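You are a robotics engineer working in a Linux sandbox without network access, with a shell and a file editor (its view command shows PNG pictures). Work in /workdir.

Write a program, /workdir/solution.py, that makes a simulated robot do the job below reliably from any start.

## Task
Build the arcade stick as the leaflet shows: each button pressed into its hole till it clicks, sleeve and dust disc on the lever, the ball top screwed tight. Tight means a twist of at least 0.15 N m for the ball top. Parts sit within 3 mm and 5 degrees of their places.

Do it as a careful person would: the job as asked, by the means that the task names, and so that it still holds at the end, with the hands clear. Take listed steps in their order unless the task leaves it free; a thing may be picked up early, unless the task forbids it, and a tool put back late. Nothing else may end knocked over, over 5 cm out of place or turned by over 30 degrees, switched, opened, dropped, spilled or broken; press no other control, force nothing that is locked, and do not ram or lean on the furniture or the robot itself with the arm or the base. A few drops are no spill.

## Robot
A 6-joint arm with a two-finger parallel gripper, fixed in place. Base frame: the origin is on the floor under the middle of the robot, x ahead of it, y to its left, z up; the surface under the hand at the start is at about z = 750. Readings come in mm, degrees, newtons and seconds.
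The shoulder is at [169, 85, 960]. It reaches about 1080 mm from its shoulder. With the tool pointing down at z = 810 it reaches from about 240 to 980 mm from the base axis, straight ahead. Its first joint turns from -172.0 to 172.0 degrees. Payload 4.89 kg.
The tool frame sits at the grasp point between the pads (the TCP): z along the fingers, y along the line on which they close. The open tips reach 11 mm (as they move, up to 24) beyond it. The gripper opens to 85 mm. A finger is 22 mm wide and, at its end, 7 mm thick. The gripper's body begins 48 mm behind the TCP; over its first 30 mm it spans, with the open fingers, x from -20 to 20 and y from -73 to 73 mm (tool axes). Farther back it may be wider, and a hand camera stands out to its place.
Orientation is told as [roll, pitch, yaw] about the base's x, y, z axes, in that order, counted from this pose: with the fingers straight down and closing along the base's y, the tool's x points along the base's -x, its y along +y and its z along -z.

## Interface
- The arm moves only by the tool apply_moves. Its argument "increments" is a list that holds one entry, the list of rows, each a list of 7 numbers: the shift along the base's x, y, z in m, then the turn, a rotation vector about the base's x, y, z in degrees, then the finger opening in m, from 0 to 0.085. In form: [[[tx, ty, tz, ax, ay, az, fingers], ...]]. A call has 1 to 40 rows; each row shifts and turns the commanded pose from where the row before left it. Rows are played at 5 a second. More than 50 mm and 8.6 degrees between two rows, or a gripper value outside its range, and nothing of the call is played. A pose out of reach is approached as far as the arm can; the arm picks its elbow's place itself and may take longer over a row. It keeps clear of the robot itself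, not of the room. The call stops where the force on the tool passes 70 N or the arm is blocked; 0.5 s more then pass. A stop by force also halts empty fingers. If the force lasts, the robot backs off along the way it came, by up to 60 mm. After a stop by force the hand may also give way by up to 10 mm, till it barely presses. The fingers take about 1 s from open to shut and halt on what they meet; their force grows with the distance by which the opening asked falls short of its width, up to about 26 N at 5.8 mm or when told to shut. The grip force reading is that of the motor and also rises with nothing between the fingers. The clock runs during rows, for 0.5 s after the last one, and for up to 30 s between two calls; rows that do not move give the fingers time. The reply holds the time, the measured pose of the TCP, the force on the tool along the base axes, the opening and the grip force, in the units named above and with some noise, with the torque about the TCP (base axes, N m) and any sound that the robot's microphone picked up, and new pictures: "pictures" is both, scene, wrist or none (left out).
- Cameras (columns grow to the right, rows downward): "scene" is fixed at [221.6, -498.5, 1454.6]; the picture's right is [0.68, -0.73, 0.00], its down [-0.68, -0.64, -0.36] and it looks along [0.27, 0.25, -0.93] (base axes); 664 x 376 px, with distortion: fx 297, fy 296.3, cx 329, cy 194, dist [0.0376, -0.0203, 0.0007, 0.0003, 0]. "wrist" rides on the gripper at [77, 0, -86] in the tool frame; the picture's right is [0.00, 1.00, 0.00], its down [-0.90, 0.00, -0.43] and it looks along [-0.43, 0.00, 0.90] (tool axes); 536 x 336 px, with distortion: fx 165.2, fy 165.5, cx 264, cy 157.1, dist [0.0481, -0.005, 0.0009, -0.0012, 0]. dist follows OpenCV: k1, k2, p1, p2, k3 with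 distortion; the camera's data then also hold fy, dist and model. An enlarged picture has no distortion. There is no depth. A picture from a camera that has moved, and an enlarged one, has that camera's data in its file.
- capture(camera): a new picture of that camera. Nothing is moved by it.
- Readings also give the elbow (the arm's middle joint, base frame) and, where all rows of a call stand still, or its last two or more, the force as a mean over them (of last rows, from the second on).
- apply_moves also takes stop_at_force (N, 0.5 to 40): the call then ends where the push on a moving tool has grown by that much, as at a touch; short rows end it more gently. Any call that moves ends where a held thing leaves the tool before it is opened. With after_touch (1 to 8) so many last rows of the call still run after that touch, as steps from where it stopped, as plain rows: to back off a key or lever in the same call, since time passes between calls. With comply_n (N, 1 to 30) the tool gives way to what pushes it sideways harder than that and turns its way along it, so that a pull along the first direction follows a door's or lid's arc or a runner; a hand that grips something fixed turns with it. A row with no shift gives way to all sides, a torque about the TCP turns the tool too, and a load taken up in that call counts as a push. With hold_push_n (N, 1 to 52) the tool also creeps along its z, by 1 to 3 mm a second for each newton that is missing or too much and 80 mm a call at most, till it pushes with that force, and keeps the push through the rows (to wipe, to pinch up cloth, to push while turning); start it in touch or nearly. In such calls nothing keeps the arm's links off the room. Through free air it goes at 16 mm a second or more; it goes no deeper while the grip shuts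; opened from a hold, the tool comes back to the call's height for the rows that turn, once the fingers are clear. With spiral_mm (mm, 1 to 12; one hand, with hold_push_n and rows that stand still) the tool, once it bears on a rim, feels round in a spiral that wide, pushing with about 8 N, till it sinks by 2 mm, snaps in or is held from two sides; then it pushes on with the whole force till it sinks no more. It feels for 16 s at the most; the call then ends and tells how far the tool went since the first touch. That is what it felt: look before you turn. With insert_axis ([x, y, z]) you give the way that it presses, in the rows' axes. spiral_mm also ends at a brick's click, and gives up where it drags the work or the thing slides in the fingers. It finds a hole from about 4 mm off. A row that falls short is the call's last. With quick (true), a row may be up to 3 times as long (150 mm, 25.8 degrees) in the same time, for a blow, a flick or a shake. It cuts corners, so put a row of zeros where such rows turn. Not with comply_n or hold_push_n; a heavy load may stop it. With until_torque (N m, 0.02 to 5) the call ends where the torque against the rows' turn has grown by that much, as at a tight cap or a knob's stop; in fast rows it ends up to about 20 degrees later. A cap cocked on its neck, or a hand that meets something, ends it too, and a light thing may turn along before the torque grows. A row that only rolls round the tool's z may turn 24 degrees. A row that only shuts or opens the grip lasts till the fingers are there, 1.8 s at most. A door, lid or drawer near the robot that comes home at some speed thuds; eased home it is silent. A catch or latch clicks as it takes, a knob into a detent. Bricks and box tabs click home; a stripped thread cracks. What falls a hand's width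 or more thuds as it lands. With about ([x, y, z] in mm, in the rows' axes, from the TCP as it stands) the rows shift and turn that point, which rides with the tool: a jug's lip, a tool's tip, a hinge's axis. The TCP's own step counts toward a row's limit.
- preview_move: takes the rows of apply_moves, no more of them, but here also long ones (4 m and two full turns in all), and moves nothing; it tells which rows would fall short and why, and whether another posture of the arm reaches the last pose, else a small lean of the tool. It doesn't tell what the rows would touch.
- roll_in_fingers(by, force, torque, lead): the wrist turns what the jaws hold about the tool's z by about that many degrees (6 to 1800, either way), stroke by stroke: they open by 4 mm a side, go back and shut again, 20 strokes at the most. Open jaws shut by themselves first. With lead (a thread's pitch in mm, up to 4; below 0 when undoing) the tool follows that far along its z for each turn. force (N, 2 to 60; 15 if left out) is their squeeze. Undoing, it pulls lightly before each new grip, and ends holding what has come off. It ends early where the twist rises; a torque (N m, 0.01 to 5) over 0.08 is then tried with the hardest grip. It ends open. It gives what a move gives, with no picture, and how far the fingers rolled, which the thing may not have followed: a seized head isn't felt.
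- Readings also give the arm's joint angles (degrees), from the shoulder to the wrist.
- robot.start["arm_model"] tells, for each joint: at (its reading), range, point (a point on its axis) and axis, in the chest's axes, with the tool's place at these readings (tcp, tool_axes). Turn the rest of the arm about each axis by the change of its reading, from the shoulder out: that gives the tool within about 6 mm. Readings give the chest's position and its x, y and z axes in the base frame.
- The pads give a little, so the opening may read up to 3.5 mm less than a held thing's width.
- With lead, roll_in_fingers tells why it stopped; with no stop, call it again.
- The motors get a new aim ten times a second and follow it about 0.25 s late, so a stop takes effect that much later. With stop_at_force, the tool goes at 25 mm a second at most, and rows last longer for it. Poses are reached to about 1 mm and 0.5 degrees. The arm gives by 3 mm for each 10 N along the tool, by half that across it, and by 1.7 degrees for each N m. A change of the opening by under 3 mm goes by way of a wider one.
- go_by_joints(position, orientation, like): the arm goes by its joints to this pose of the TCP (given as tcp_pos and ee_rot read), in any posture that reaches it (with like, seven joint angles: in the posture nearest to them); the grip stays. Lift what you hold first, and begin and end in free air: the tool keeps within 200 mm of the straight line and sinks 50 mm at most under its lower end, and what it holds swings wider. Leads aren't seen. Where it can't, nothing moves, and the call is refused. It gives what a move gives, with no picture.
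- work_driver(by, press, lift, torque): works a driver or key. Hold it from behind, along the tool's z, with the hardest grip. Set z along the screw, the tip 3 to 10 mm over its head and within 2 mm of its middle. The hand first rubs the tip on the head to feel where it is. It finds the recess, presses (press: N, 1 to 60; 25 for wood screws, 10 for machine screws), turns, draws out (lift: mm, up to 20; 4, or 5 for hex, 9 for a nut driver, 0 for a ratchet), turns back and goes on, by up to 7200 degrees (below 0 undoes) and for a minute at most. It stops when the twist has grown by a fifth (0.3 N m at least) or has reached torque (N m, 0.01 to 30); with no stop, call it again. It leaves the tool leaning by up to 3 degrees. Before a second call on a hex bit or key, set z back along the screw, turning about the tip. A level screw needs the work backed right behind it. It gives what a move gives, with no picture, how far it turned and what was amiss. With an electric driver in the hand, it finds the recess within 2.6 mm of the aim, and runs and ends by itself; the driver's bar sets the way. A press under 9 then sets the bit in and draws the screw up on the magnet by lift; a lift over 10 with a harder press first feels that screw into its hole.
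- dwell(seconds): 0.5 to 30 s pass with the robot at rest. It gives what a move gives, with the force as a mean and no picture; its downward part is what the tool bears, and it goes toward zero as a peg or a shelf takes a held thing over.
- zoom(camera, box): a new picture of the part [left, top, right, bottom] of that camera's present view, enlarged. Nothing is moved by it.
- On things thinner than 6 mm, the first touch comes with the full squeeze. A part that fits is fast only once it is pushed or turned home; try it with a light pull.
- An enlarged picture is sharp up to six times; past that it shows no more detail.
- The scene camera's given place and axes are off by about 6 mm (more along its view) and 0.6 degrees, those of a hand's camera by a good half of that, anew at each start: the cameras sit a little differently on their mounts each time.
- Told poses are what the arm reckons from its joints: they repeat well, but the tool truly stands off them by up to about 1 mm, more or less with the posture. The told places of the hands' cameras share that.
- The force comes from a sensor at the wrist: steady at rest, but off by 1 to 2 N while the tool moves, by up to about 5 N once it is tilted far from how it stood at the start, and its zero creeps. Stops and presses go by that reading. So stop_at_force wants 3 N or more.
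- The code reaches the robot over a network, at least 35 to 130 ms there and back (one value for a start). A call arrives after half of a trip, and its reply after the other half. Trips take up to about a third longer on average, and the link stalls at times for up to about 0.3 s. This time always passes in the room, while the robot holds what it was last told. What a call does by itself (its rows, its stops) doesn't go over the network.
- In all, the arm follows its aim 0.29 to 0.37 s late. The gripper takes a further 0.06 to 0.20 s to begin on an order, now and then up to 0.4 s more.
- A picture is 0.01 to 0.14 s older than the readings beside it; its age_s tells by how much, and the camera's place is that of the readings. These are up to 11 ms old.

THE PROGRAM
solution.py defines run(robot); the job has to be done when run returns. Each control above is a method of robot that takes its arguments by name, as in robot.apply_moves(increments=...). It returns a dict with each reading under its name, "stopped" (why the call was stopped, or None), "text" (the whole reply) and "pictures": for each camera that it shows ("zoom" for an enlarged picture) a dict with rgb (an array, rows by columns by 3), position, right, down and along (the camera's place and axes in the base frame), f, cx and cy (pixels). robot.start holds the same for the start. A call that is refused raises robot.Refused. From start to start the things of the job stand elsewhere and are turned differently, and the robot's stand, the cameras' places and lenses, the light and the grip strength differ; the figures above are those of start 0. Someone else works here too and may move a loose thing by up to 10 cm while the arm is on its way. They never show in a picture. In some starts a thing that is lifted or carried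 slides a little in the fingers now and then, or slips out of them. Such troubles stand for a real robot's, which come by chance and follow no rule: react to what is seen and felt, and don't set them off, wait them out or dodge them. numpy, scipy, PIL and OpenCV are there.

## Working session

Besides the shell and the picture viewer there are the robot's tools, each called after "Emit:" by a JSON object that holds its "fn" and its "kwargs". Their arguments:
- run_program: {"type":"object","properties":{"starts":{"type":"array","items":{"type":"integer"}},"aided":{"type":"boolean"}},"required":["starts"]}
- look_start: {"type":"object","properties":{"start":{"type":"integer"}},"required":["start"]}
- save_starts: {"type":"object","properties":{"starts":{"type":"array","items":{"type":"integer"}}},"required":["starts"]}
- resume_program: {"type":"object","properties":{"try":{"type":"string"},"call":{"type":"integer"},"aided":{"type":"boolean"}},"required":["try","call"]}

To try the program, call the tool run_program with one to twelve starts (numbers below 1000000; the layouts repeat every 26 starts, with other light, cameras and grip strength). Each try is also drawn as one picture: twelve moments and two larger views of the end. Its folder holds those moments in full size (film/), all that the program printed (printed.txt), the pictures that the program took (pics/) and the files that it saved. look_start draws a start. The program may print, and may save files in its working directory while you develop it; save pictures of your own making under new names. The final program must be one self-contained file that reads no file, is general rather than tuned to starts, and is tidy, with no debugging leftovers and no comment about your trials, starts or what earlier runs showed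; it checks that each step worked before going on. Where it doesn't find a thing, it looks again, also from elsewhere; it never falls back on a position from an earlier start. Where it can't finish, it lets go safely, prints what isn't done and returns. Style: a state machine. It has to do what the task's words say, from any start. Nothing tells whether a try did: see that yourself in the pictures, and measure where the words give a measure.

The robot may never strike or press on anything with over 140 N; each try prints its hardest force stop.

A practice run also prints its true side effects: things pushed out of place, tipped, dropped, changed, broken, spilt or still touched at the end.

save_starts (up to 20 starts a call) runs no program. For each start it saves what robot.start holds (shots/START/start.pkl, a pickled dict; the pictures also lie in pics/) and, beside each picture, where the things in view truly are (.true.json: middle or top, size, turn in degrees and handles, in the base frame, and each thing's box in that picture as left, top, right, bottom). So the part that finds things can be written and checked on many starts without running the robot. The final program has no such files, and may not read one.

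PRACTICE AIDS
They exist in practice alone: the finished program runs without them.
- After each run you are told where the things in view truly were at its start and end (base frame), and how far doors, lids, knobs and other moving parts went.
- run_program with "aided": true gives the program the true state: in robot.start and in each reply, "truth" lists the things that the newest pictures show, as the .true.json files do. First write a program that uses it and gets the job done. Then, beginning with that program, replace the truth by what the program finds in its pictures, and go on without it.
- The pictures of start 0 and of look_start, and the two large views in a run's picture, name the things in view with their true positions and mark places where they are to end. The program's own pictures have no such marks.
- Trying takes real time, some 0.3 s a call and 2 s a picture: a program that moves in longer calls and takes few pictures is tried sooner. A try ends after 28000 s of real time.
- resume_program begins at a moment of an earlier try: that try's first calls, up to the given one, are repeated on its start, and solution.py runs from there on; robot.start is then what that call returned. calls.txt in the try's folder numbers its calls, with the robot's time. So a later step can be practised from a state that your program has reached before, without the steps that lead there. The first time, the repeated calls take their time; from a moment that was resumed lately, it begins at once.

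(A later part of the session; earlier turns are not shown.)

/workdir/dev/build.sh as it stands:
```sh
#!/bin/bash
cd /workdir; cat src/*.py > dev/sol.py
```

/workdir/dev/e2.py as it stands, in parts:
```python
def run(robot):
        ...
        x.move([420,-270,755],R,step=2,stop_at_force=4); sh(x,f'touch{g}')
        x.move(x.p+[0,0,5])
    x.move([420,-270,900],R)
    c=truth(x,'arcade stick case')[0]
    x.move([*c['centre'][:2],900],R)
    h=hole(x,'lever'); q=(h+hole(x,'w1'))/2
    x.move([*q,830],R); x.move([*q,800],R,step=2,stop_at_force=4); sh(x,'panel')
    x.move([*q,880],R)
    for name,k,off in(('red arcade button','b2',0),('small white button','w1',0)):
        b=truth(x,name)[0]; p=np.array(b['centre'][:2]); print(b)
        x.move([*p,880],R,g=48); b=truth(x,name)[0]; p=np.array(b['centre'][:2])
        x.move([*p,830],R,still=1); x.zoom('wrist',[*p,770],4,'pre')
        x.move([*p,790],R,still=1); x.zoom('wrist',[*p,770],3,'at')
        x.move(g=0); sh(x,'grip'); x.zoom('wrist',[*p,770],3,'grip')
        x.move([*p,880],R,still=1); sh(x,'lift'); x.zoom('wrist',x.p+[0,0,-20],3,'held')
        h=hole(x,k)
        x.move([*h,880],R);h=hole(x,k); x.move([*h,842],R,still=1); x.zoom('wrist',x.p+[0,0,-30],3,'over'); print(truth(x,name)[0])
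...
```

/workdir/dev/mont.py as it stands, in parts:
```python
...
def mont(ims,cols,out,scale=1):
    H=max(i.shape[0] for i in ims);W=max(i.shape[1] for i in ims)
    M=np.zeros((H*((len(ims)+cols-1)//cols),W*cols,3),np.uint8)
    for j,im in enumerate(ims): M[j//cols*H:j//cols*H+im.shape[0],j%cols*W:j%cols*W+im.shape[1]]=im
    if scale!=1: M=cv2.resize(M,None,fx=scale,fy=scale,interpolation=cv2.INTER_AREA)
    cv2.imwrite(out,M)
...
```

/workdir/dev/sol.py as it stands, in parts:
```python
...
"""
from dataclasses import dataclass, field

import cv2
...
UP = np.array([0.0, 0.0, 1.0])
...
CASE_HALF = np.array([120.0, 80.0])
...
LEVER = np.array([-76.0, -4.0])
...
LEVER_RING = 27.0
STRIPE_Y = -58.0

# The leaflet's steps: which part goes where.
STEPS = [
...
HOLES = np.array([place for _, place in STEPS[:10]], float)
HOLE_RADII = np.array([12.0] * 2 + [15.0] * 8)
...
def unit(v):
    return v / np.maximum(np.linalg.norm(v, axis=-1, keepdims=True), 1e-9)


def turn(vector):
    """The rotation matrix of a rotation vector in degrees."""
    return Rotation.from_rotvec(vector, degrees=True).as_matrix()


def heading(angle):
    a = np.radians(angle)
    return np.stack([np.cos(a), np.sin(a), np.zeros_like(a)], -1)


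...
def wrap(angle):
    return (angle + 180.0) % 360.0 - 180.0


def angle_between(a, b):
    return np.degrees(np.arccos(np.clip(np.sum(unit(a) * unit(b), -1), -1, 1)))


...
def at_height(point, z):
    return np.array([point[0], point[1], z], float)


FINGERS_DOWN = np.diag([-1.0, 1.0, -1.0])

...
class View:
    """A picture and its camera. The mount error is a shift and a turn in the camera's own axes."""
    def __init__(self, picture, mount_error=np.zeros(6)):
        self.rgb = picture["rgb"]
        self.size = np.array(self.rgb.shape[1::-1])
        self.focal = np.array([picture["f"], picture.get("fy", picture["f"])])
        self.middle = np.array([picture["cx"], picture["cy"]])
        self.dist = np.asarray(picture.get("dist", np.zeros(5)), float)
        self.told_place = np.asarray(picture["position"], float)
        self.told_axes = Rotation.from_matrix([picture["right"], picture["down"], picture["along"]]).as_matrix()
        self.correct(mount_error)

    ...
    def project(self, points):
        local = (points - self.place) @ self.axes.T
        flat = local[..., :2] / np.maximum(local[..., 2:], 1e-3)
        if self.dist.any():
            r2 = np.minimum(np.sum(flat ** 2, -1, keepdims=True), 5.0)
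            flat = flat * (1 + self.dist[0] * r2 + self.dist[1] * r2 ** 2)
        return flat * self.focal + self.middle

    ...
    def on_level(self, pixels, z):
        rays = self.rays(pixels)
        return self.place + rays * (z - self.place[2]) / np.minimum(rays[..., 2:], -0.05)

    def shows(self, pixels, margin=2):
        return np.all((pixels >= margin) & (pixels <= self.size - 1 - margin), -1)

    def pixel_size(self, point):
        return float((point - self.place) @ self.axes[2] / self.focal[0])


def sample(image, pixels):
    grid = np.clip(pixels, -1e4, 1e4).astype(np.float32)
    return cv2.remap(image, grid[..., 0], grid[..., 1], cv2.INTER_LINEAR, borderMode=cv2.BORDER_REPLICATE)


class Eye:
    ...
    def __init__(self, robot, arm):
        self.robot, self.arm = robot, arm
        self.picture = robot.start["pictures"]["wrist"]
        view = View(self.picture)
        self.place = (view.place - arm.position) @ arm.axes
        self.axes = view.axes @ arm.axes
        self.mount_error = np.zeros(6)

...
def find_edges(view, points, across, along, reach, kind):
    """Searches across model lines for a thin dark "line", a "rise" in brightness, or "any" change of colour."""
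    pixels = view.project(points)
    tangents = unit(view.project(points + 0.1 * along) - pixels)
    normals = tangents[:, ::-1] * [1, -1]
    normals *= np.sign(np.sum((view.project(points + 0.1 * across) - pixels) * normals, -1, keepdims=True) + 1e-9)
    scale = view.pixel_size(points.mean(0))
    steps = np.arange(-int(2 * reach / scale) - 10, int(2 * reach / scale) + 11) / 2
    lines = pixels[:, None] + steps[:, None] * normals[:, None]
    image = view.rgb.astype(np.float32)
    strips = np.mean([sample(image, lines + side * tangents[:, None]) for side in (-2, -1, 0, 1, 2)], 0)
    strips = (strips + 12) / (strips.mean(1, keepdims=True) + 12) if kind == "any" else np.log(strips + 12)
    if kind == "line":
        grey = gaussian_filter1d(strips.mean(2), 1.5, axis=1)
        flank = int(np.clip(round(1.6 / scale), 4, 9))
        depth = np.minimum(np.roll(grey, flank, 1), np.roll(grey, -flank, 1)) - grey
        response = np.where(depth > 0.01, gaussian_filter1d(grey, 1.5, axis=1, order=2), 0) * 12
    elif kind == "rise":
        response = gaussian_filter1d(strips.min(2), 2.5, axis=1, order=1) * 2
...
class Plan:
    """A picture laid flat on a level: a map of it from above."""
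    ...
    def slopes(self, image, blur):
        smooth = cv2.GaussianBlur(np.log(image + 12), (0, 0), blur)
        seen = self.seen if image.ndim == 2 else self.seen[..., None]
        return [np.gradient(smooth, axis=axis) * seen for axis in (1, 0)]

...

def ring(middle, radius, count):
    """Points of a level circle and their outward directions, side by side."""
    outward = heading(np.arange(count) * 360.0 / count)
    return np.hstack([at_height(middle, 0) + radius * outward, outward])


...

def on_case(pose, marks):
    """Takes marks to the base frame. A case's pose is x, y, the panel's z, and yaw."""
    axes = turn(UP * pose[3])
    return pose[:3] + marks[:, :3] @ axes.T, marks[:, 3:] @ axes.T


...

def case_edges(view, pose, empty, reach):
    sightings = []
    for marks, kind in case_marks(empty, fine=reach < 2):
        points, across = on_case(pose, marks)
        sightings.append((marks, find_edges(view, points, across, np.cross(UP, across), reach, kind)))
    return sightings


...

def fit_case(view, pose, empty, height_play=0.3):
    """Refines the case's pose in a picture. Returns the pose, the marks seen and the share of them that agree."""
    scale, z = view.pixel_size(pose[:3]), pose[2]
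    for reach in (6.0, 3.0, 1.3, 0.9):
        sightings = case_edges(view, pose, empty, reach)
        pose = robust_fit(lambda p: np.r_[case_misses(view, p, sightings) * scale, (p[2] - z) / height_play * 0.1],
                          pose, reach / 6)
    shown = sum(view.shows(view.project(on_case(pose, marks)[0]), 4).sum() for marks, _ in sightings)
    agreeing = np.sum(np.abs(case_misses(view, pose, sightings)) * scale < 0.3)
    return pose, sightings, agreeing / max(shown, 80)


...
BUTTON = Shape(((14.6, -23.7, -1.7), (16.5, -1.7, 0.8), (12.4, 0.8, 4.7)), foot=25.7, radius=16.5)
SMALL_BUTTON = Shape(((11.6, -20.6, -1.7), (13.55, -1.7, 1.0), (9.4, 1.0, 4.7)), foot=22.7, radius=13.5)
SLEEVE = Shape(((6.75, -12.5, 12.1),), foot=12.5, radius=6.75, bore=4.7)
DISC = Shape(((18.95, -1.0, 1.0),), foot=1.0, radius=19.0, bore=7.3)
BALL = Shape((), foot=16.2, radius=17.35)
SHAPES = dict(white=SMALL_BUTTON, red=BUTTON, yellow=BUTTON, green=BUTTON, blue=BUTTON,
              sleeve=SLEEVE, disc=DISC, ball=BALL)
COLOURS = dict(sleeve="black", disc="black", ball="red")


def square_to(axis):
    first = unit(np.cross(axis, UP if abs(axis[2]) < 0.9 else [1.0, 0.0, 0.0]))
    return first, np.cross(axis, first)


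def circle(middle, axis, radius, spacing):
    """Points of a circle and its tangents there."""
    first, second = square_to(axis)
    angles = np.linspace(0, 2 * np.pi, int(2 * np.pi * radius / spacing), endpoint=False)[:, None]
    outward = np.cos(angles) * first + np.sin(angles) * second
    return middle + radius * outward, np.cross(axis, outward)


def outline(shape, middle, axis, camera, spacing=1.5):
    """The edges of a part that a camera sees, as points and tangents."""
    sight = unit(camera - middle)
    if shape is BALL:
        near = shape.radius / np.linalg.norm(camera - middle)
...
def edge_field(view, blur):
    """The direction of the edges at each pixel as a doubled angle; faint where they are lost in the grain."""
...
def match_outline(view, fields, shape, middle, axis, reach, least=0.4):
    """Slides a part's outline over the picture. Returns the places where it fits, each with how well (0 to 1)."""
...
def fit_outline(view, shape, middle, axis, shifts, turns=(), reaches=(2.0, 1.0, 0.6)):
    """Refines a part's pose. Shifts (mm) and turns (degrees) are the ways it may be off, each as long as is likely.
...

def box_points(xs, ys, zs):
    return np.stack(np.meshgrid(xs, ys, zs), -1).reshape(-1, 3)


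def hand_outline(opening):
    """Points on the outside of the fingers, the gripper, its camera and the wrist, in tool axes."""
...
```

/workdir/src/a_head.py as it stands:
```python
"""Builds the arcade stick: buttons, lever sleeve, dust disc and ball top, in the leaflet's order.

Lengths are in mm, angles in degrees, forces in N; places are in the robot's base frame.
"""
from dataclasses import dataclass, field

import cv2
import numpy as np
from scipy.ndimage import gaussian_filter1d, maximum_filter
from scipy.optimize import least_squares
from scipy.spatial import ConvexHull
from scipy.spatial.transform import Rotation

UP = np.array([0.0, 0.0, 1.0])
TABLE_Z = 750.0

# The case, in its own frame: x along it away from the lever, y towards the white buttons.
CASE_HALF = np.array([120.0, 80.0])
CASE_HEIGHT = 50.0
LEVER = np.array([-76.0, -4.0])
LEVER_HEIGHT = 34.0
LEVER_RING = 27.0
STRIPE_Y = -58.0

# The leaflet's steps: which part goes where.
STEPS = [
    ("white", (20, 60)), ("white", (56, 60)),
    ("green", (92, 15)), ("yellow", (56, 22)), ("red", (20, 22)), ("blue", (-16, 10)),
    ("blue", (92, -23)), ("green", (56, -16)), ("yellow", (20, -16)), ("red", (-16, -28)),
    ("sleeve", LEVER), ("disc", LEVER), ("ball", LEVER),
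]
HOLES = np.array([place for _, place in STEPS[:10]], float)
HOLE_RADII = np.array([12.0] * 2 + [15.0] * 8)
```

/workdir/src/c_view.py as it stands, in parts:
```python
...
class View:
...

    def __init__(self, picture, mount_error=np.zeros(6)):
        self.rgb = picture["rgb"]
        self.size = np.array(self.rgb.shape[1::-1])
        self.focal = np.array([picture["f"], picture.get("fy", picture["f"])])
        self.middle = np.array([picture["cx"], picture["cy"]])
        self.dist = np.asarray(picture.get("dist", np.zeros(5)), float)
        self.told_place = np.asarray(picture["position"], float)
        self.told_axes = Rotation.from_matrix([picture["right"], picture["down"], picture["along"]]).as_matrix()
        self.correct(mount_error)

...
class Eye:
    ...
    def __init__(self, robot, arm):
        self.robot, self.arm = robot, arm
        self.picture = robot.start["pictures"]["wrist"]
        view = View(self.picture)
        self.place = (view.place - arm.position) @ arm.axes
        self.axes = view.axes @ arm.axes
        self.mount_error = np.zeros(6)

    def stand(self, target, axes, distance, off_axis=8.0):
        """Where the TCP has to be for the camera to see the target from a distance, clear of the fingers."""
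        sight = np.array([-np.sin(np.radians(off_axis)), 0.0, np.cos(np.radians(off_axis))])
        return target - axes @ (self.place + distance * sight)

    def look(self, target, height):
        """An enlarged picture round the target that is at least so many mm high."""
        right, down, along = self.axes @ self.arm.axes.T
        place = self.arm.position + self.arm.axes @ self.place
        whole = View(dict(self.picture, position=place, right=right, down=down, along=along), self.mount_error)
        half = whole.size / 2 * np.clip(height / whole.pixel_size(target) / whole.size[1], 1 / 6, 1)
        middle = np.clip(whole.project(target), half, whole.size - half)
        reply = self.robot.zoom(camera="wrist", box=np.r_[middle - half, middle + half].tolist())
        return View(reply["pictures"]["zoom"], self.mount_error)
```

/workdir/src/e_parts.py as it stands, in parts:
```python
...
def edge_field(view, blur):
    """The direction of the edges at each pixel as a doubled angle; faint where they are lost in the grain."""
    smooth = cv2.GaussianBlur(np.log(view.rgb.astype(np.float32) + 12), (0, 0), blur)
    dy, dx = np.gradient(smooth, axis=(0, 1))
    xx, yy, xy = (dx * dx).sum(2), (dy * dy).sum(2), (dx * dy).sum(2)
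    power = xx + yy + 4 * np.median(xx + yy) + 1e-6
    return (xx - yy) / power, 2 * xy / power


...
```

View /workdir/pics/m.png

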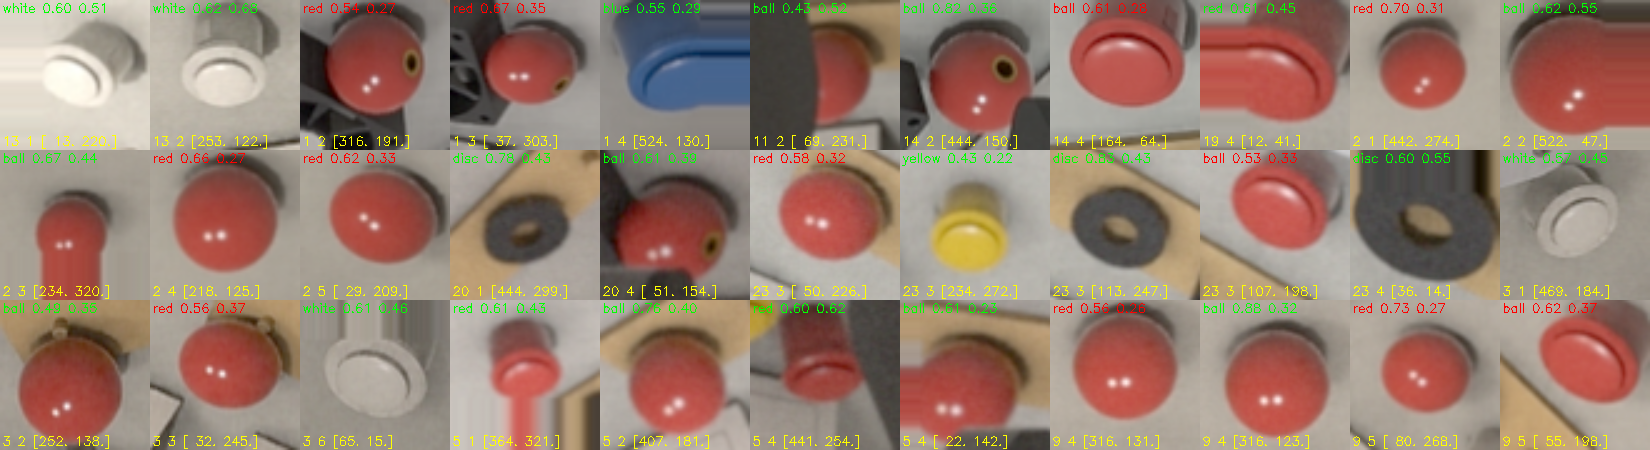

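```bash
cd /workdir && python3 - <<'E'
t=open('src/d_case.py').read()
a=t.index('def ring('); b=t.index('def on_case')
t=t[:a]+'''def ring(middle, radius, count, height=0.0):
    """Points of a level circle and their outward directions, side by side."""
    outward = heading(np.arange(count) * 360.0 / count)
    return np.hstack([at_height(middle, height) + radius * outward, outward])


STRIPE = np.array([[x, STRIPE_Y, 0, 0, 1, 0] for x in np.arange(-112.0, 113, 4)])


def case_marks(filled, fine):
    """The panel's marks as (points and directions, kind of edge), with buttons in the first so many holes."""
    holes = list(zip(HOLES, HOLE_RADII))
    lever = ring(LEVER, LEVER_RING, 64)
    empty = [ring(place, radius + 2.5 * fine, 40) for place, radius in holes[filled:]]
    if not fine:
        rims = [ring(place, radius + 1.5, 40, 1.5) for place, radius in holes[2:filled]]
        return [(lever, "line"), (np.vstack(empty + rims + [STRIPE]), "rise")]
    marks = [(np.vstack(empty + [lever]), "line"), (STRIPE, "rise")]
    tops = [ring(place, radius - 2.6, 30, SEAT + 4.7) for place, radius in holes[:filled]]
    return marks + [(np.vstack(tops), "any")] if tops else marks


'''+t[b:]
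t=t.replace("def case_edges(view, pose, empty, reach)","def case_edges(view, pose, filled, reach)").replace("case_marks(empty, fine=","case_marks(filled, fine=").replace("def fit_case(view, pose, empty,","def fit_case(view, pose, filled,").replace("case_edges(view, pose, empty, reach)","case_edges(view, pose, filled, reach)")
open('src/d_case.py','w').write(t)

t=open('src/a_head.py').read()
t=t.replace("STRIPE_Y = -58.0\n","STRIPE_Y = -58.0\nSEAT = 1.7\n")
t=t.replace("from dataclasses import dataclass, field\n","import colorsys\nfrom collections import Counter\nfrom dataclasses import dataclass\nfrom enum import Enum, auto\n")
open('src/a_head.py','w').write(t)

t=open('src/e_parts.py').read()
t=t.replace('''COLOURS = dict(sleeve="black", disc="black", ball="red")
''','''COLOURS = dict(sleeve="black", disc="black", ball="red")
HUES = dict(red=2.0, yellow=46.0, green=137.0, blue=219.0)
HOLDER_LEVELS = {SLEEVE: 5.0, DISC: 13.0, BALL: 5.0}


@dataclass(eq=False)
class Part:
    kind: str
    middle: np.ndarray
    axis: np.ndarray
    share: float = 1.0

    @property
    def shape(self):
        return SHAPES[self.kind]

    @property
    def tilt(self):
        return angle_between(self.axis, UP)
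''')
t+='''

def colour_of(view, shape, middle, axis):
    """Names the colour of a part, against the picture's own cast and the brightness round it."""
    def mean(points):
        return np.median(sample(view.rgb, view.project(points)[None])[0], 0) + 1.0

    sight = unit(view.place - middle)
    if shape.drums and axis @ sight > 0.4:
        radius, _, top = shape.drums[-1]
        own = mean(circle(middle + top * axis, axis, (radius + shape.bore) / 2, 1.0)[0])
    else:
        own = mean(circle(middle, sight, 0.5 * shape.radius, 1.0)[0])
    brightness = own.mean() / mean(circle(middle, sight, shape.radius + 16, 3.0)[0]).mean()
    hue, saturation, _ = colorsys.rgb_to_hsv(*(own / view.cast))
    if saturation < 0.3:
        return "white" if brightness > 1.08 else "black" if 0.1 < brightness < 0.75 else None
    return next((name for name, known in HUES.items() if abs(wrap(360 * hue - known)) < 16 and saturation > 0.42), None)


def identify(view, shape, middle, axis, play):
    """The part of that shape whose outline the picture shows near a place, if its colour is one of the kit's."""
    colour = colour_of(view, shape, middle, axis)
    for kind in SHAPES:
        if SHAPES[kind] is shape and COLOURS.get(kind, kind) == colour:
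            shifts = [[5.0, 0, 0], [0, 5.0, 0], unit(view.place - middle) * play]
            return Part(kind, *fit_outline(view, shape, middle, axis, shifts))
    return None


def sift(parts):
    """Keeps the likeliest of the parts seen at one place. A red button also fits the ball's plain outline."""
    kept = []
    for part in sorted(parts, key=lambda part: 0.3 * (part.shape is BALL) - part.share):
        if all(np.linalg.norm((part.middle - other.middle)[:2]) > 18 for other in kept):
            kept.append(part)
    return kept


def find_standing(view, table, wanted, places=None, reach=None):
    """The standing parts near some places, or in all of a picture; wanted tells where to look at all."""
    fields = edge_field(view, np.clip(0.5 / view.pixel_size(view.on_level(view.size / 2, table)), 1.0, 2.0))
    tiles = box_points(np.arange(34.0, view.size[0], 67), np.arange(34.0, view.size[1], 67), [0])[:, :2]
    parts = []
    for shape in (BUTTON, SMALL_BUTTON, SLEEVE, DISC, BALL):
        level = table + shape.foot + (HOLDER_LEVELS[DISC] if shape is DISC else 0)
        for place in view.on_level(tiles, level) if places is None else places:
            place = at_height(place, level)
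            if np.linalg.norm(place - view.place) > 750:
                continue
            for _, middle in match_outline(view, fields, shape, place, UP, reach or 35 * view.pixel_size(place), 0.5):
                if wanted(middle) and view.shows(view.project(middle), 8):
                    parts.append(identify(view, shape, middle, UP, 8.0 if shape in HOLDER_LEVELS else 1.0))
    return sift([part for part in parts if part and part.share > (0.6 if part.shape is BALL else 0.5)])


def find_thread(view, middle):
    """The ball's axis, away from the brass ring round its thread, if the picture shows that ring."""
    sight = unit(view.place - middle)
    first, second = square_to(sight)
    flat = box_points(np.arange(-1, 1.01, 0.03), np.arange(-1, 1.01, 0.03), [0])[:, :2]
    flat = flat[np.linalg.norm(flat, axis=1) < 0.95]
    ways = flat @ [first, second] + np.sqrt(1 - np.sum(flat ** 2, 1, keepdims=True)) * sight
    red, green, blue = np.moveaxis(cv2.GaussianBlur(view.rgb.astype(np.float32), (0, 0), 1.0) / view.cast, 2, 0)
    brass = ((green - blue > 0.25 * red) & (green > 0.62 * red) & (green < 0.95 * red)).astype(np.float32)
    across = unit(np.cross(ways, first + 0.01 * second))
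    angles = np.linspace(0, 2 * np.pi, 24, endpoint=False)[:, None, None]
    outward = np.cos(angles) * across + np.sin(angles) * np.cross(ways, across)
    ring_share, bore_share, shell_share = (
        sample(brass, view.project(middle + BALL.foot * ways + radius * outward)).mean(0) for radius in (3.8, 1.5, 6.2))
    score = ring_share - shell_share - 0.3 * bore_share
    best = score > max(score.max() - 0.1, 0.4)
    return -unit(ways[best].mean(0)) if best.any() else None


def find_clutter(view, z, middle, half):
    """A map round a place, and where it shows anything but bare table."""
    plan = Plan(view, z, middle, half, 2.0)
    rgb = plan.rgb / view.cast
    dx, dy = plan.slopes(plan.rgb.mean(2), 0.8)
    coloured = rgb.min(2) < 0.7 * rgb.max(2)
    return plan, (np.hypot(dx, dy) > 0.09) | coloured | (rgb.mean(2) < 0.4) | ~plan.seen
'''
open('src/e_parts.py','w').write(t)

t=open('src/c_view.py').read()
t=t.replace('''        self.size = np.array''','''        self.cast = np.median(self.rgb[::4, ::4].reshape(-1, 3), 0) + 1.0
        self.size = np.array''')
open('src/c_view.py','w').write(t)

t=open('src/b_arm.py').read()
t=t.replace('''FINGERS_DOWN = np''','''def box_points(xs, ys, zs):
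    return np.stack(np.meshgrid(xs, ys, zs), -1).reshape(-1, 3)


FINGERS_DOWN = np''')
open('src/b_arm.py','w').write(t)
t=open('src/f_plan.py').read()
t=t.replace('''def box_points(xs, ys, zs):
    return np.stack(np.meshgrid(xs, ys, zs), -1).reshape(-1, 3)


''','')
open('src/f_plan.py','w').write(t)
E
dev/build.sh; cat > /tmp/h.py <<'E'
import sys,pickle,json,time,glob; sys.path.insert(0,'/workdir/dev')
from sol import *
from mont import mont
np.set_printoptions(precision=2,suppress=True,linewidth=200)
cals=pickle.load(open('/workdir/dev/cals.pkl','rb'))
def kind(n): return {'small':'white','lever':'sleeve','dust':'disc'}.get(n.split()[0],n.split()[0])
ims=[]
for d,(e,p) in cals.items():
    L=pickle.load(open(d,'rb')); s=int(d.split('start')[1].split('/')[0])
    T0=json.load(open(f'/workdir/shots/{s}/pics/000_scene.true.json'))['things']
    T=[t for t in T0+[x for l in L for x in l['truth']] if t['name'].endswith(('button','sleeve','disc','top'))]
    C=[t for t in L[1]['truth']+T0 if 'case' in t['name']][0]
    want=lambda m:(abs((turn(UP*-C['yaw'])@(m-C['centre']))[:2])>CASE_HALF+8).any()
    P=[];t0=time.time()
    for l in L:
        if l['tag']=='survey': P+=find_standing(View(l['pic']),750,want)
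    P=sift(P); print(s,len(P),round(time.time()-t0,1),end=': ')
    for q in P:
        t=min(T,key=lambda t:np.linalg.norm(t['centre'][:2]-q.middle[:2])); err=np.linalg.norm(t['centre'][:2]-q.middle[:2])
        print(f"{q.kind}{'' if kind(t['name'])==q.kind and err<10 else '!!!'} {q.share:.2f} {err:.0f}",end=', ')
    print()
    for l in L:
        if l['tag'] not in('near','ball'): continue
        v=View(l['pic'],e); k=kind(l.get('name','ball'))
        Q=find_standing(v,p[2]-50,lambda m:True,[l['aim']],20)
        if not Q or Q[0].kind!=k or Q[0].share<.7: print('   near',k,[(q.kind,round(q.share,2)) for q in Q],l['lean'] if 'lean' in l else '')
        if k=='ball' and Q:
            a=find_thread(v,Q[0].middle)
            if a is not None: print('   thread',a,angle_between(a,UP).round(),[t['tilt'] for t in l['truth'] if 'ball' in t['name']])
            if l['tag']=='near':
                pl,cl=find_clutter(v,765,l['aim'],60); im=pl.rgb[...,::-1].astype(np.uint8); ims.append(cv2.resize(np.vstack([im,np.dstack([cl*255]*3).astype(np.uint8)]),None,fx=2.5,fy=2.5))
mont(ims,11,'pics/m.png')
E
python3 /tmp/h.py
```

```text
13 12 2.0: red 0.75 3, green 0.74 6, red 0.74 7, blue 0.74 6, yellow 0.74 5, green 0.73 6, disc 0.73 4, yellow 0.73 5, blue 0.71 7, white 0.69 7, white 0.53 5, ball!!! 0.73 37, 
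   near green [] 8
   near white [] 0
1 14 2.4: blue 0.75 2, red 0.75 6, disc 0.75 4, sleeve!!! 0.74 11, red 0.74 3, green 0.74 1, green 0.73 1, blue 0.73 3, yellow 0.73 2, white 0.72 1, white 0.71 2, yellow 0.70 2, ball 0.94 2, ball!!! 0.62 27, 
   thread [-0.91  0.12 -0.4 ] 113.0 [115]
   thread [-0.9   0.11 -0.43] 115.0 [115]
   thread [-0.9   0.1  -0.42] 115.0 [115]
11 12 2.0: green 0.77 6, disc!!! 0.76 15, blue 0.75 6, yellow 0.73 8, red 0.73 6, sleeve!!! 0.73 17, red 0.72 7, blue 0.71 5, white!!! 0.70 11, yellow 0.70 9, white 0.70 5, green 0.64 7, 
14 15 2.4: sleeve!!! 0.77 13, disc!!! 0.77 158, red 0.77 3, blue 0.76 4, yellow 0.75 4, disc 0.74 5, green 0.74 5, yellow 0.73 5, green 0.73 5, red 0.72 5, blue 0.72 5, white 0.71 5, white!!! 0.69 14, ball 0.77 7, ball!!! 0.70 36, 
   near white [] 0
   thread [ 0.16 -0.89 -0.43] 115.0 [115]
   thread [ 0.14 -0.9  -0.42] 115.0 [115]
   thread [ 0.15 -0.89 -0.43] 115.0 [115]
   thread [ 0.14 -0.88 -0.45] 117.0 [115]
19 13 2.2: disc 0.77 8, red 0.76 5, green 0.75 2, green 0.72 4, yellow 0.72 6, white 0.72 6, sleeve!!! 0.72 20, blue 0.72 3, red 0.72 3, white 0.71 2, yellow 0.68 7, ball 0.88 2, ball!!! 0.65 30, 
   near white [] 0
   thread [-0.05 -0.92 -0.4 ] 113.0 [115]
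   thread [-0.06 -0.9  -0.43] 116.0 [115]
   thread [-0.06 -0.92 -0.39] 113.0 [115]
2 15 2.2: white 0.75 8, yellow 0.74 9, green 0.73 8, disc!!! 0.72 12, yellow!!! 0.72 11, green 0.72 10, white 0.72 9, red 0.72 9, ball!!! 1.00 19, blue!!! 0.70 10, sleeve!!! 0.69 29, blue 0.69 8, red 0.69 9, ball!!! 0.98 26, ball!!! 0.67 25, 
   near red [] 8
20 14 2.3: red 0.73 5, disc 0.71 9, blue 0.71 4, white 0.71 3, red 0.70 4, green 0.69 5, green 0.69 8, yellow 0.67 7, white 0.67 3, sleeve!!! 0.66 26, blue 0.65 5, yellow 0.65 8, ball 0.82 4, ball!!! 0.63 40, 
   near white [] 8
   thread [-0.63 -0.68 -0.37] 112.0 [111]
   thread [-0.61 -0.72 -0.34] 110.0 [111]
   thread [-0.63 -0.68 -0.37] 112.0 [111]
   thread [-0.66 -0.66 -0.37] 111.0 [111]
23 13 2.3: blue 0.79 4, white 0.74 2, disc 0.74 5, blue 0.73 5, green 0.73 4, red 0.72 5, yellow 0.72 10, sleeve!!! 0.71 26, yellow 0.69 6, white 0.67 4, red 0.65 5, green 0.63 3, ball 0.93 3, 
3 14 2.3: sleeve!!! 0.78 12, disc 0.77 5, green 0.77 2, white 0.75 1, yellow 0.75 4, red 0.74 2, red 0.74 3, blue 0.72 2, green 0.72 3, blue 0.72 3, yellow 0.70 4, white 0.69 5, ball 0.84 6, ball!!! 0.62 21, 
5 13 2.1: red 0.75 4, disc 0.71 7, green 0.71 3, white 0.71 6, sleeve!!! 0.70 16, blue 0.70 6, yellow 0.69 5, blue 0.69 2, sleeve!!! 0.68 32, white 0.68 1, red 0.65 5, yellow 0.63 4, ball!!! 0.68 32, 
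   near white [] 0
9 16 2.2: blue 0.74 4, red 0.73 4, disc 0.73 3, green 0.72 3, yellow 0.72 3, yellow 0.72 3, sleeve!!! 0.72 21, green 0.70 4, white 0.70 8, ball!!! 1.00 14, white 0.70 3, blue 0.66 4, red 0.66 3, ball!!! 0.69 32, ball!!! 0.62 25, ball!!! 0.60 32, 
   near white [] 8
```

View /workdir/pics/m.png

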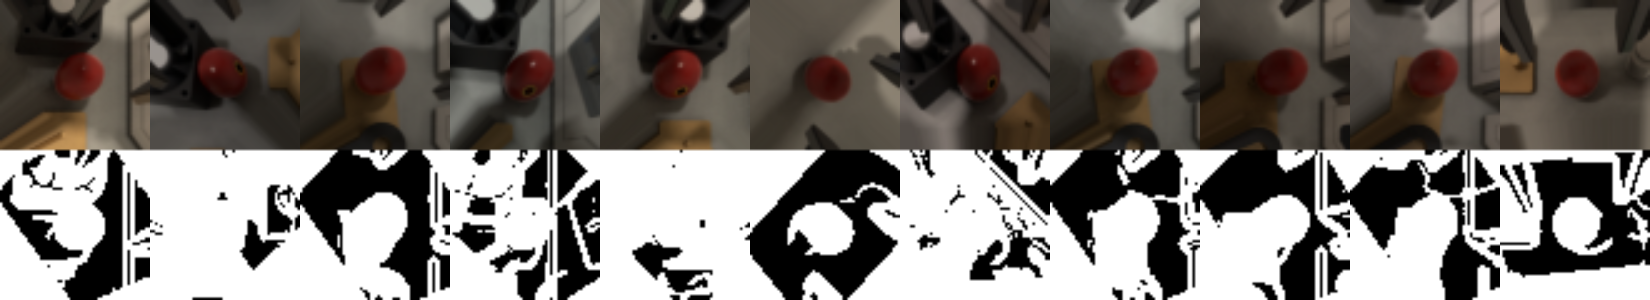

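```bash
cd /workdir && cat > /tmp/i.py <<'E'
import sys,pickle,json,time,glob; sys.path.insert(0,'/workdir/dev')
from sol import *
np.set_printoptions(precision=2,suppress=True,linewidth=200)
cals=pickle.load(open('/workdir/dev/cals.pkl','rb'))
for d,(e,p) in cals.items():
    L=pickle.load(open(d,'rb')); s=int(d.split('start')[1].split('/')[0])
    S=pickle.load(open(f'/workdir/shots/{s}/start.pkl','rb'))
    c=View(S['pictures']['wrist']).cast
    print(s,'start',c/c.mean(),c.mean().round(),'survey',*[(lambda c:f"{c/c.mean()}{c.mean():.0f}")(View(l['pic']).cast) for l in L if l['tag']=='survey'][1::2])
    for l in L:
        if l.get('name')=='small white button':
            v=View(l['pic'],e); m=at_height(l['aim'],772.7)
            r=sorted(match_outline(v,edge_field(v,2),SMALL_BUTTON,m,UP,20,.3),key=lambda x:-x[0])
            m,_,sh=fit_outline(v,SMALL_BUTTON,r[0][1],UP,np.diag([5,5,1]))
            f=lambda P:np.median(sample(v.rgb,v.project(P)[None])[0],0)+1.
            own=f(circle(m+4.7*UP,UP,4.7,1)[0]); ar=f(circle(m,unit(v.place-m),29,3)[0])
            print('    ',round(r[0][0],2),round(sh,2),own,ar,(own.mean()/ar.mean()).round(2))
E
python3 /tmp/i.py
```

```text
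13 start [1.09 1.01 0.89] 124.0 survey [1.1  1.02 0.88]129 [1.1  1.01 0.88]119 [1.11 1.01 0.88]102
     0.7 0.92 [92. 82. 70.] [72.  65.5 54. ] 1.27
     0.71 0.86 [89. 80. 67.] [94.  87.5 76. ] 0.92
1 start [1.06 1.02 0.92] 95.0 survey [1.07 1.   0.93]103 [1.06 1.   0.94]106 [1.06 1.   0.94]93
     0.87 0.92 [88. 82. 76.] [72.  68.5 63.5] 1.21
     0.8 0.85 [64. 60. 52.] [56.  54.5 50. ] 1.1
11 start [1.07 1.03 0.91] 98.0 survey [1.06 1.01 0.93]104 [1.07 1.02 0.91]97 [1.08 1.01 0.91]72
14 start [1.04 1.02 0.94] 107.0 survey [1.08 1.03 0.89]110 [1.05 1.02 0.93]108 [1.03 1.02 0.95]93
     0.74 0.86 [88. 87. 81.] [63. 63. 59.] 1.38
     0.74 0.83 [60. 58. 51.] [68.5 68.5 63.5] 0.84
19 start [1.09 1.02 0.9 ] 110.0 survey [1.11 1.02 0.87]124 [1.09 1.01 0.9 ]107 [1.09 1.02 0.89]96
     0.67 0.9 [65. 59. 49.] [61.  58.5 49.5] 1.02
     0.67 0.83 [79. 72. 60.] [61.  56.  47.5] 1.28
2 start [1.13 1.01 0.85] 101.0 survey [1.11 1.   0.89]120 [1.11 1.01 0.88]106 [1.11 1.01 0.88]88
     0.79 0.88 [96. 86. 75.] [81.5 76.  65.5] 1.15
     0.79 0.92 [97. 88. 77.] [68. 62. 53.] 1.43
20 start [1.12 1.   0.88] 59.0 survey [1.1  0.99 0.9 ]105 [1.1  1.   0.91]88 [1.09 0.99 0.92]92
     0.75 0.9 [80. 72. 66.] [55.5 51.  44.5] 1.44
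     0.64 0.8 [59. 52. 46.] [65.  59.  53.5] 0.88
23 start [1.09 1.02 0.88] 71.0 survey [1.12 1.02 0.86]103 [1.06 1.02 0.93]107 [1.06 1.01 0.93]110
     0.89 0.85 [82. 77. 70.] [53.5 51.5 46. ] 1.52
     0.72 0.89 [60. 56. 49.] [47. 45. 39.] 1.26
3 start [1.11 1.01 0.89] 91.0 survey [1.15 1.02 0.83]92 [1.1  1.01 0.89]90 [1.1 1.  0.9]83
     0.8 0.94 [57. 50. 42.] [44.  39.5 32. ] 1.29
     0.74 0.93 [60. 52. 44.] [46.5 42.  35. ] 1.26
5 start [1.08 1.01 0.91] 115.0 survey [1.09 0.99 0.92]133 [1.08 1.   0.92]113 [1.08 1.01 0.92]100
     0.67 0.86 [74. 67. 58.] [66.  61.5 54. ] 1.1
     0.67 0.82 [69. 62. 53.] [65.  61.5 54. ] 1.02
9 start [1.13 1.01 0.86] 91.0 survey [1.15 1.01 0.84]129 [1.14 1.01 0.85]117 [1.11 1.   0.88]109
     0.67 0.86 [83. 72. 61.] [93.5 85.  74.5] 0.85
     0.75 0.87 [121. 107.  93.] [79.5 72.5 63.5] 1.49
```

```bash
cd /workdir && python3 - <<'E'
t=open('src/c_view.py').read()
t=t.replace('''        self.cast = np.median(self.rgb[::4, ::4].reshape(-1, 3), 0) + 1.0
''','')
t=t.replace('''    def __init__(self, picture, mount_error=np.zeros(6)):
        self.rgb = picture["rgb"]
''','''    def __init__(self, picture, mount_error=np.zeros(6), balance=1.0):
        self.rgb = picture["rgb"].astype(np.float32) * balance
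''')
t=t.replace('''        self.mount_error = np.zeros(6)

''','''        self.mount_error = np.zeros(6)
        colours = view.rgb.reshape(-1, 3) + 1
        grey = np.median(colours[colours.min(1) > 0.6 * colours.max(1)], 0)
        self.balance = grey.mean() / grey

''')
t=t.replace('''return View(reply["pictures"]["zoom"], self.mount_error)''','''return View(reply["pictures"]["zoom"], self.mount_error, self.balance)''')
t=t.replace('''    image = view.rgb.astype(np.float32)
    strips = np.mean([sample(image, ''','''    strips = np.mean([sample(view.rgb, ''')
t=t.replace("view.rgb.astype(np.float32), (0, 0)","view.rgb, (0, 0)")
open('src/c_view.py','w').write(t)

t=open('src/e_parts.py').read()
t=t.replace("np.log(view.rgb.astype(np.float32) + 12)","np.log(view.rgb + 12)")
t=t[:t.index('def colour_of')]+'''def kind_by_colour(view, shape, middle, axis):
    """Which of the kit's parts of that shape has the colour that a picture shows there, if any."""
    def mean(points):
        return np.median(sample(view.rgb, view.project(points)[None])[0], 0) + 1.0

    sight = unit(view.place - middle)
    if shape.drums and axis @ sight > 0.4:
        radius, _, top = shape.drums[-1]
        own = mean(circle(middle + top * axis, axis, (radius + shape.bore) / 2, 1.0)[0])
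    else:
        own = mean(circle(middle, sight, 0.5 * shape.radius, 1.0)[0])
    brightness = own.mean() / mean(circle(middle, sight, shape.radius + 16, 3.0)[0]).mean()
    hue, saturation, _ = colorsys.rgb_to_hsv(*own)
    fits = {name: saturation > 0.42 and abs(wrap(360 * hue - known)) < 16 for name, known in HUES.items()}
    fits.update(white=saturation < 0.25 and brightness > 0.65, black=saturation < 0.35 and brightness < 0.8)
    return next((kind for kind in SHAPES if SHAPES[kind] is shape and fits[COLOURS.get(kind, kind)]), None)


def identify(view, shape, middle, axis):
    """The part that rests near a place, if its colour and outline are those of one of the kit's."""
    kind = kind_by_colour(view, shape, middle, axis)
    if kind is None:
        return None
    shifts = [[5.0, 0, 0], [0, 5.0, 0], unit(view.place - middle) * (5.0 if shape in HOLDER_LEVELS else 0.5)]
    fitted, axis, share = fit_outline(view, shape, middle, axis, shifts)
    if share < (0.7 if shape is BALL else 0.5):
        return None
    return Part(kind, view.on_level(view.project(fitted), middle[2]), axis, share)


def sift(parts):
    """Keeps the likeliest of the parts seen at one place. A red button also fits the ball's plain outline."""
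    kept = []
    for part in sorted(filter(None, parts), key=lambda part: 0.35 * (part.shape is BALL) - part.share):
        if all(np.linalg.norm((part.middle - other.middle)[:2]) > part.shape.radius + other.shape.radius - 4
               for other in kept):
            kept.append(part)
    return kept


def find_standing(view, floor, wanted, places=None, reach=None):
    """The parts that stand on a floor near some places, or anywhere in a picture where they are wanted."""
    fields = edge_field(view, np.clip(0.5 / view.pixel_size(view.on_level(view.size / 2, floor)), 1.0, 2.0))
    tiles = box_points(np.arange(34.0, view.size[0], 67), np.arange(34.0, view.size[1], 67), [0])[:, :2]
    parts = []
    for shape in (BUTTON, SMALL_BUTTON, SLEEVE, DISC, BALL):
        level = floor + shape.foot + (HOLDER_LEVELS[DISC] if shape is DISC else 0)
        for place in view.on_level(tiles, level) if places is None else places:
            place = at_height(place, level)
            if np.linalg.norm(place - view.place) > 750:
                continue
            for _, middle in match_outline(view, fields, shape, place, UP, reach or 35 * view.pixel_size(place), 0.5):
                if wanted(middle) and view.shows(view.project(middle), 8):
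                    parts.append(identify(view, shape, middle, UP))
    return sift(parts)


def find_thread(view, middle):
    """The ball's axis, away from the brass ring round its thread, if the picture shows that ring."""
    sight = unit(view.place - middle)
    first, second = square_to(sight)
    flat = box_points(np.arange(-1, 1.01, 0.03), np.arange(-1, 1.01, 0.03), [0])[:, :2]
    flat = flat[np.linalg.norm(flat, axis=1) < 0.95]
    ways = flat @ [first, second] + np.sqrt(1 - np.sum(flat ** 2, 1, keepdims=True)) * sight
    red, green, blue = np.moveaxis(cv2.GaussianBlur(view.rgb, (0, 0), 1.0), 2, 0)
    brass = ((green - blue > 0.25 * red) & (green > 0.62 * red) & (green < 0.95 * red)).astype(np.float32)
    across = unit(np.cross(ways, first + 0.01 * second))
    angles = np.linspace(0, 2 * np.pi, 24, endpoint=False)[:, None, None]
    outward = np.cos(angles) * across + np.sin(angles) * np.cross(ways, across)
    ring_share, bore_share, shell_share = (
        sample(brass, view.project(middle + BALL.foot * ways + radius * outward)).mean(0) for radius in (3.8, 1.5, 6.2))
    score = ring_share - shell_share - 0.3 * bore_share
    best = score > max(score.max() - 0.1, 0.4)
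    return -unit(ways[best].mean(0)) if best.any() else None
'''
open('src/e_parts.py','w').write(t)

t=open('/tmp/h.py').read()
t=t.replace("    P=[];t0","    c=np.median(pickle.load(open(f'/workdir/shots/{s}/start.pkl','rb'))['pictures']['wrist']['rgb'].reshape(-1,3),0); bal=(c.mean()/c).astype(np.float32)\n    P=[];t0").replace("View(l['pic']),750","View(l['pic'],balance=bal),750").replace("View(l['pic'],e)","View(l['pic'],e,bal)")
t=t[:t.index("            if l['tag']=='near':")]
t=t.replace("if a is not None: print('   thread',a,angle_between(a,UP).round(),[t['tilt'] for t in l['truth'] if 'ball' in t['name']])","print('   th',a is not None and angle_between(a,UP).round(),end='')").replace("err<10","err<13")
open('/tmp/h.py','w').write(t)
E
dev/build.sh; python3 /tmp/h.py
```

```text
13 11 2.9: red 0.76 9, blue 0.74 9, green 0.74 8, red 0.74 7, yellow 0.74 9, green 0.73 8, disc 0.73 10, yellow 0.73 8, blue 0.71 8, white 0.69 9, white 0.53 7, 
   near green [] 8
   th False   th False   th False   th False   th False1 13 3.1: blue 0.75 2, red 0.75 3, sleeve 0.74 2, disc 0.74 3, green 0.74 2, red 0.73 2, yellow 0.73 2, green 0.73 2, blue 0.73 3, white 0.72 0, white 0.71 3, yellow 0.70 2, ball 0.94 3, 
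   th 114.0   th False   th 115.0   th False   th 115.011 12 2.6: green 0.77 6, disc 0.76 6, blue 0.75 7, yellow 0.73 7, red 0.73 5, sleeve 0.73 5, red 0.72 5, blue 0.72 5, white 0.70 5, yellow 0.70 5, white 0.70 6, green 0.64 5, 
   th False   th False   th False   th False   th False14 14 3.6: sleeve 0.77 4, disc!!! 0.77 154, red 0.77 2, blue 0.76 6, disc 0.75 6, yellow 0.75 0, green 0.74 4, yellow 0.73 2, green 0.73 2, red 0.72 1, blue 0.72 1, white 0.71 5, white 0.69 3, ball 0.77 1, 
   th 116.0   th 116.0   th 115.0   th False   th 115.019 12 4.9: disc 0.76 1, red 0.76 2, green 0.75 2, green 0.72 4, yellow 0.72 3, white 0.72 3, sleeve 0.72 4, red 0.72 2, blue 0.71 3, white 0.71 3, yellow 0.68 2, ball 0.87 2, 
   th 113.0   th False   th 115.0   th False   th 115.02 13 4.2: yellow 0.74 4, white 0.74 5, green 0.73 4, disc 0.73 6, yellow 0.72 5, green 0.72 5, white 0.72 5, red 0.71 5, blue 0.70 6, blue 0.70 6, sleeve 0.69 4, red 0.69 4, ball 1.00 8, 
   near red [] 8
   th False   th False   th False   th False   th False20 13 2.8: red 0.73 4, blue 0.72 4, disc 0.72 5, white 0.71 3, red 0.70 3, green 0.69 4, green 0.69 3, yellow 0.67 1, white 0.67 3, sleeve 0.66 4, yellow 0.65 3, blue 0.65 3, ball 0.82 4, 
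   th 112.0   th 112.0   th 112.0   th False   th 112.023 13 2.8: blue 0.79 2, white 0.74 1, disc 0.73 2, blue 0.73 2, green 0.73 2, red 0.72 2, yellow 0.72 1, sleeve 0.71 4, yellow 0.69 2, white 0.67 4, red 0.65 1, green 0.63 2, ball 0.93 4, 
   th False   th False   th False   th False   th False3 13 2.7: sleeve 0.78 2, disc 0.77 2, green 0.77 2, white 0.75 1, yellow 0.75 3, red 0.74 2, red 0.74 2, green 0.72 2, blue 0.72 1, blue 0.72 2, yellow 0.70 3, white 0.69 2, ball 0.84 8, 
   th False   th False   th False   th False   th False5 11 2.5: red 0.75 2, disc 0.72 3, green 0.71 2, white 0.71 1, sleeve 0.70 2, blue 0.70 3, blue 0.69 1, yellow 0.69 3, white 0.68 3, red 0.65 5, yellow 0.64 4, 
   th False   th False   th False   th False   th False9 13 2.6: blue 0.74 5, disc 0.73 6, red 0.73 6, green 0.72 6, yellow 0.72 5, sleeve 0.72 6, yellow 0.72 6, green 0.71 4, white 0.70 4, white 0.69 5, blue 0.66 5, red 0.66 5, ball 1.00 4, 
   th False   th False   th False   th False   th False
```

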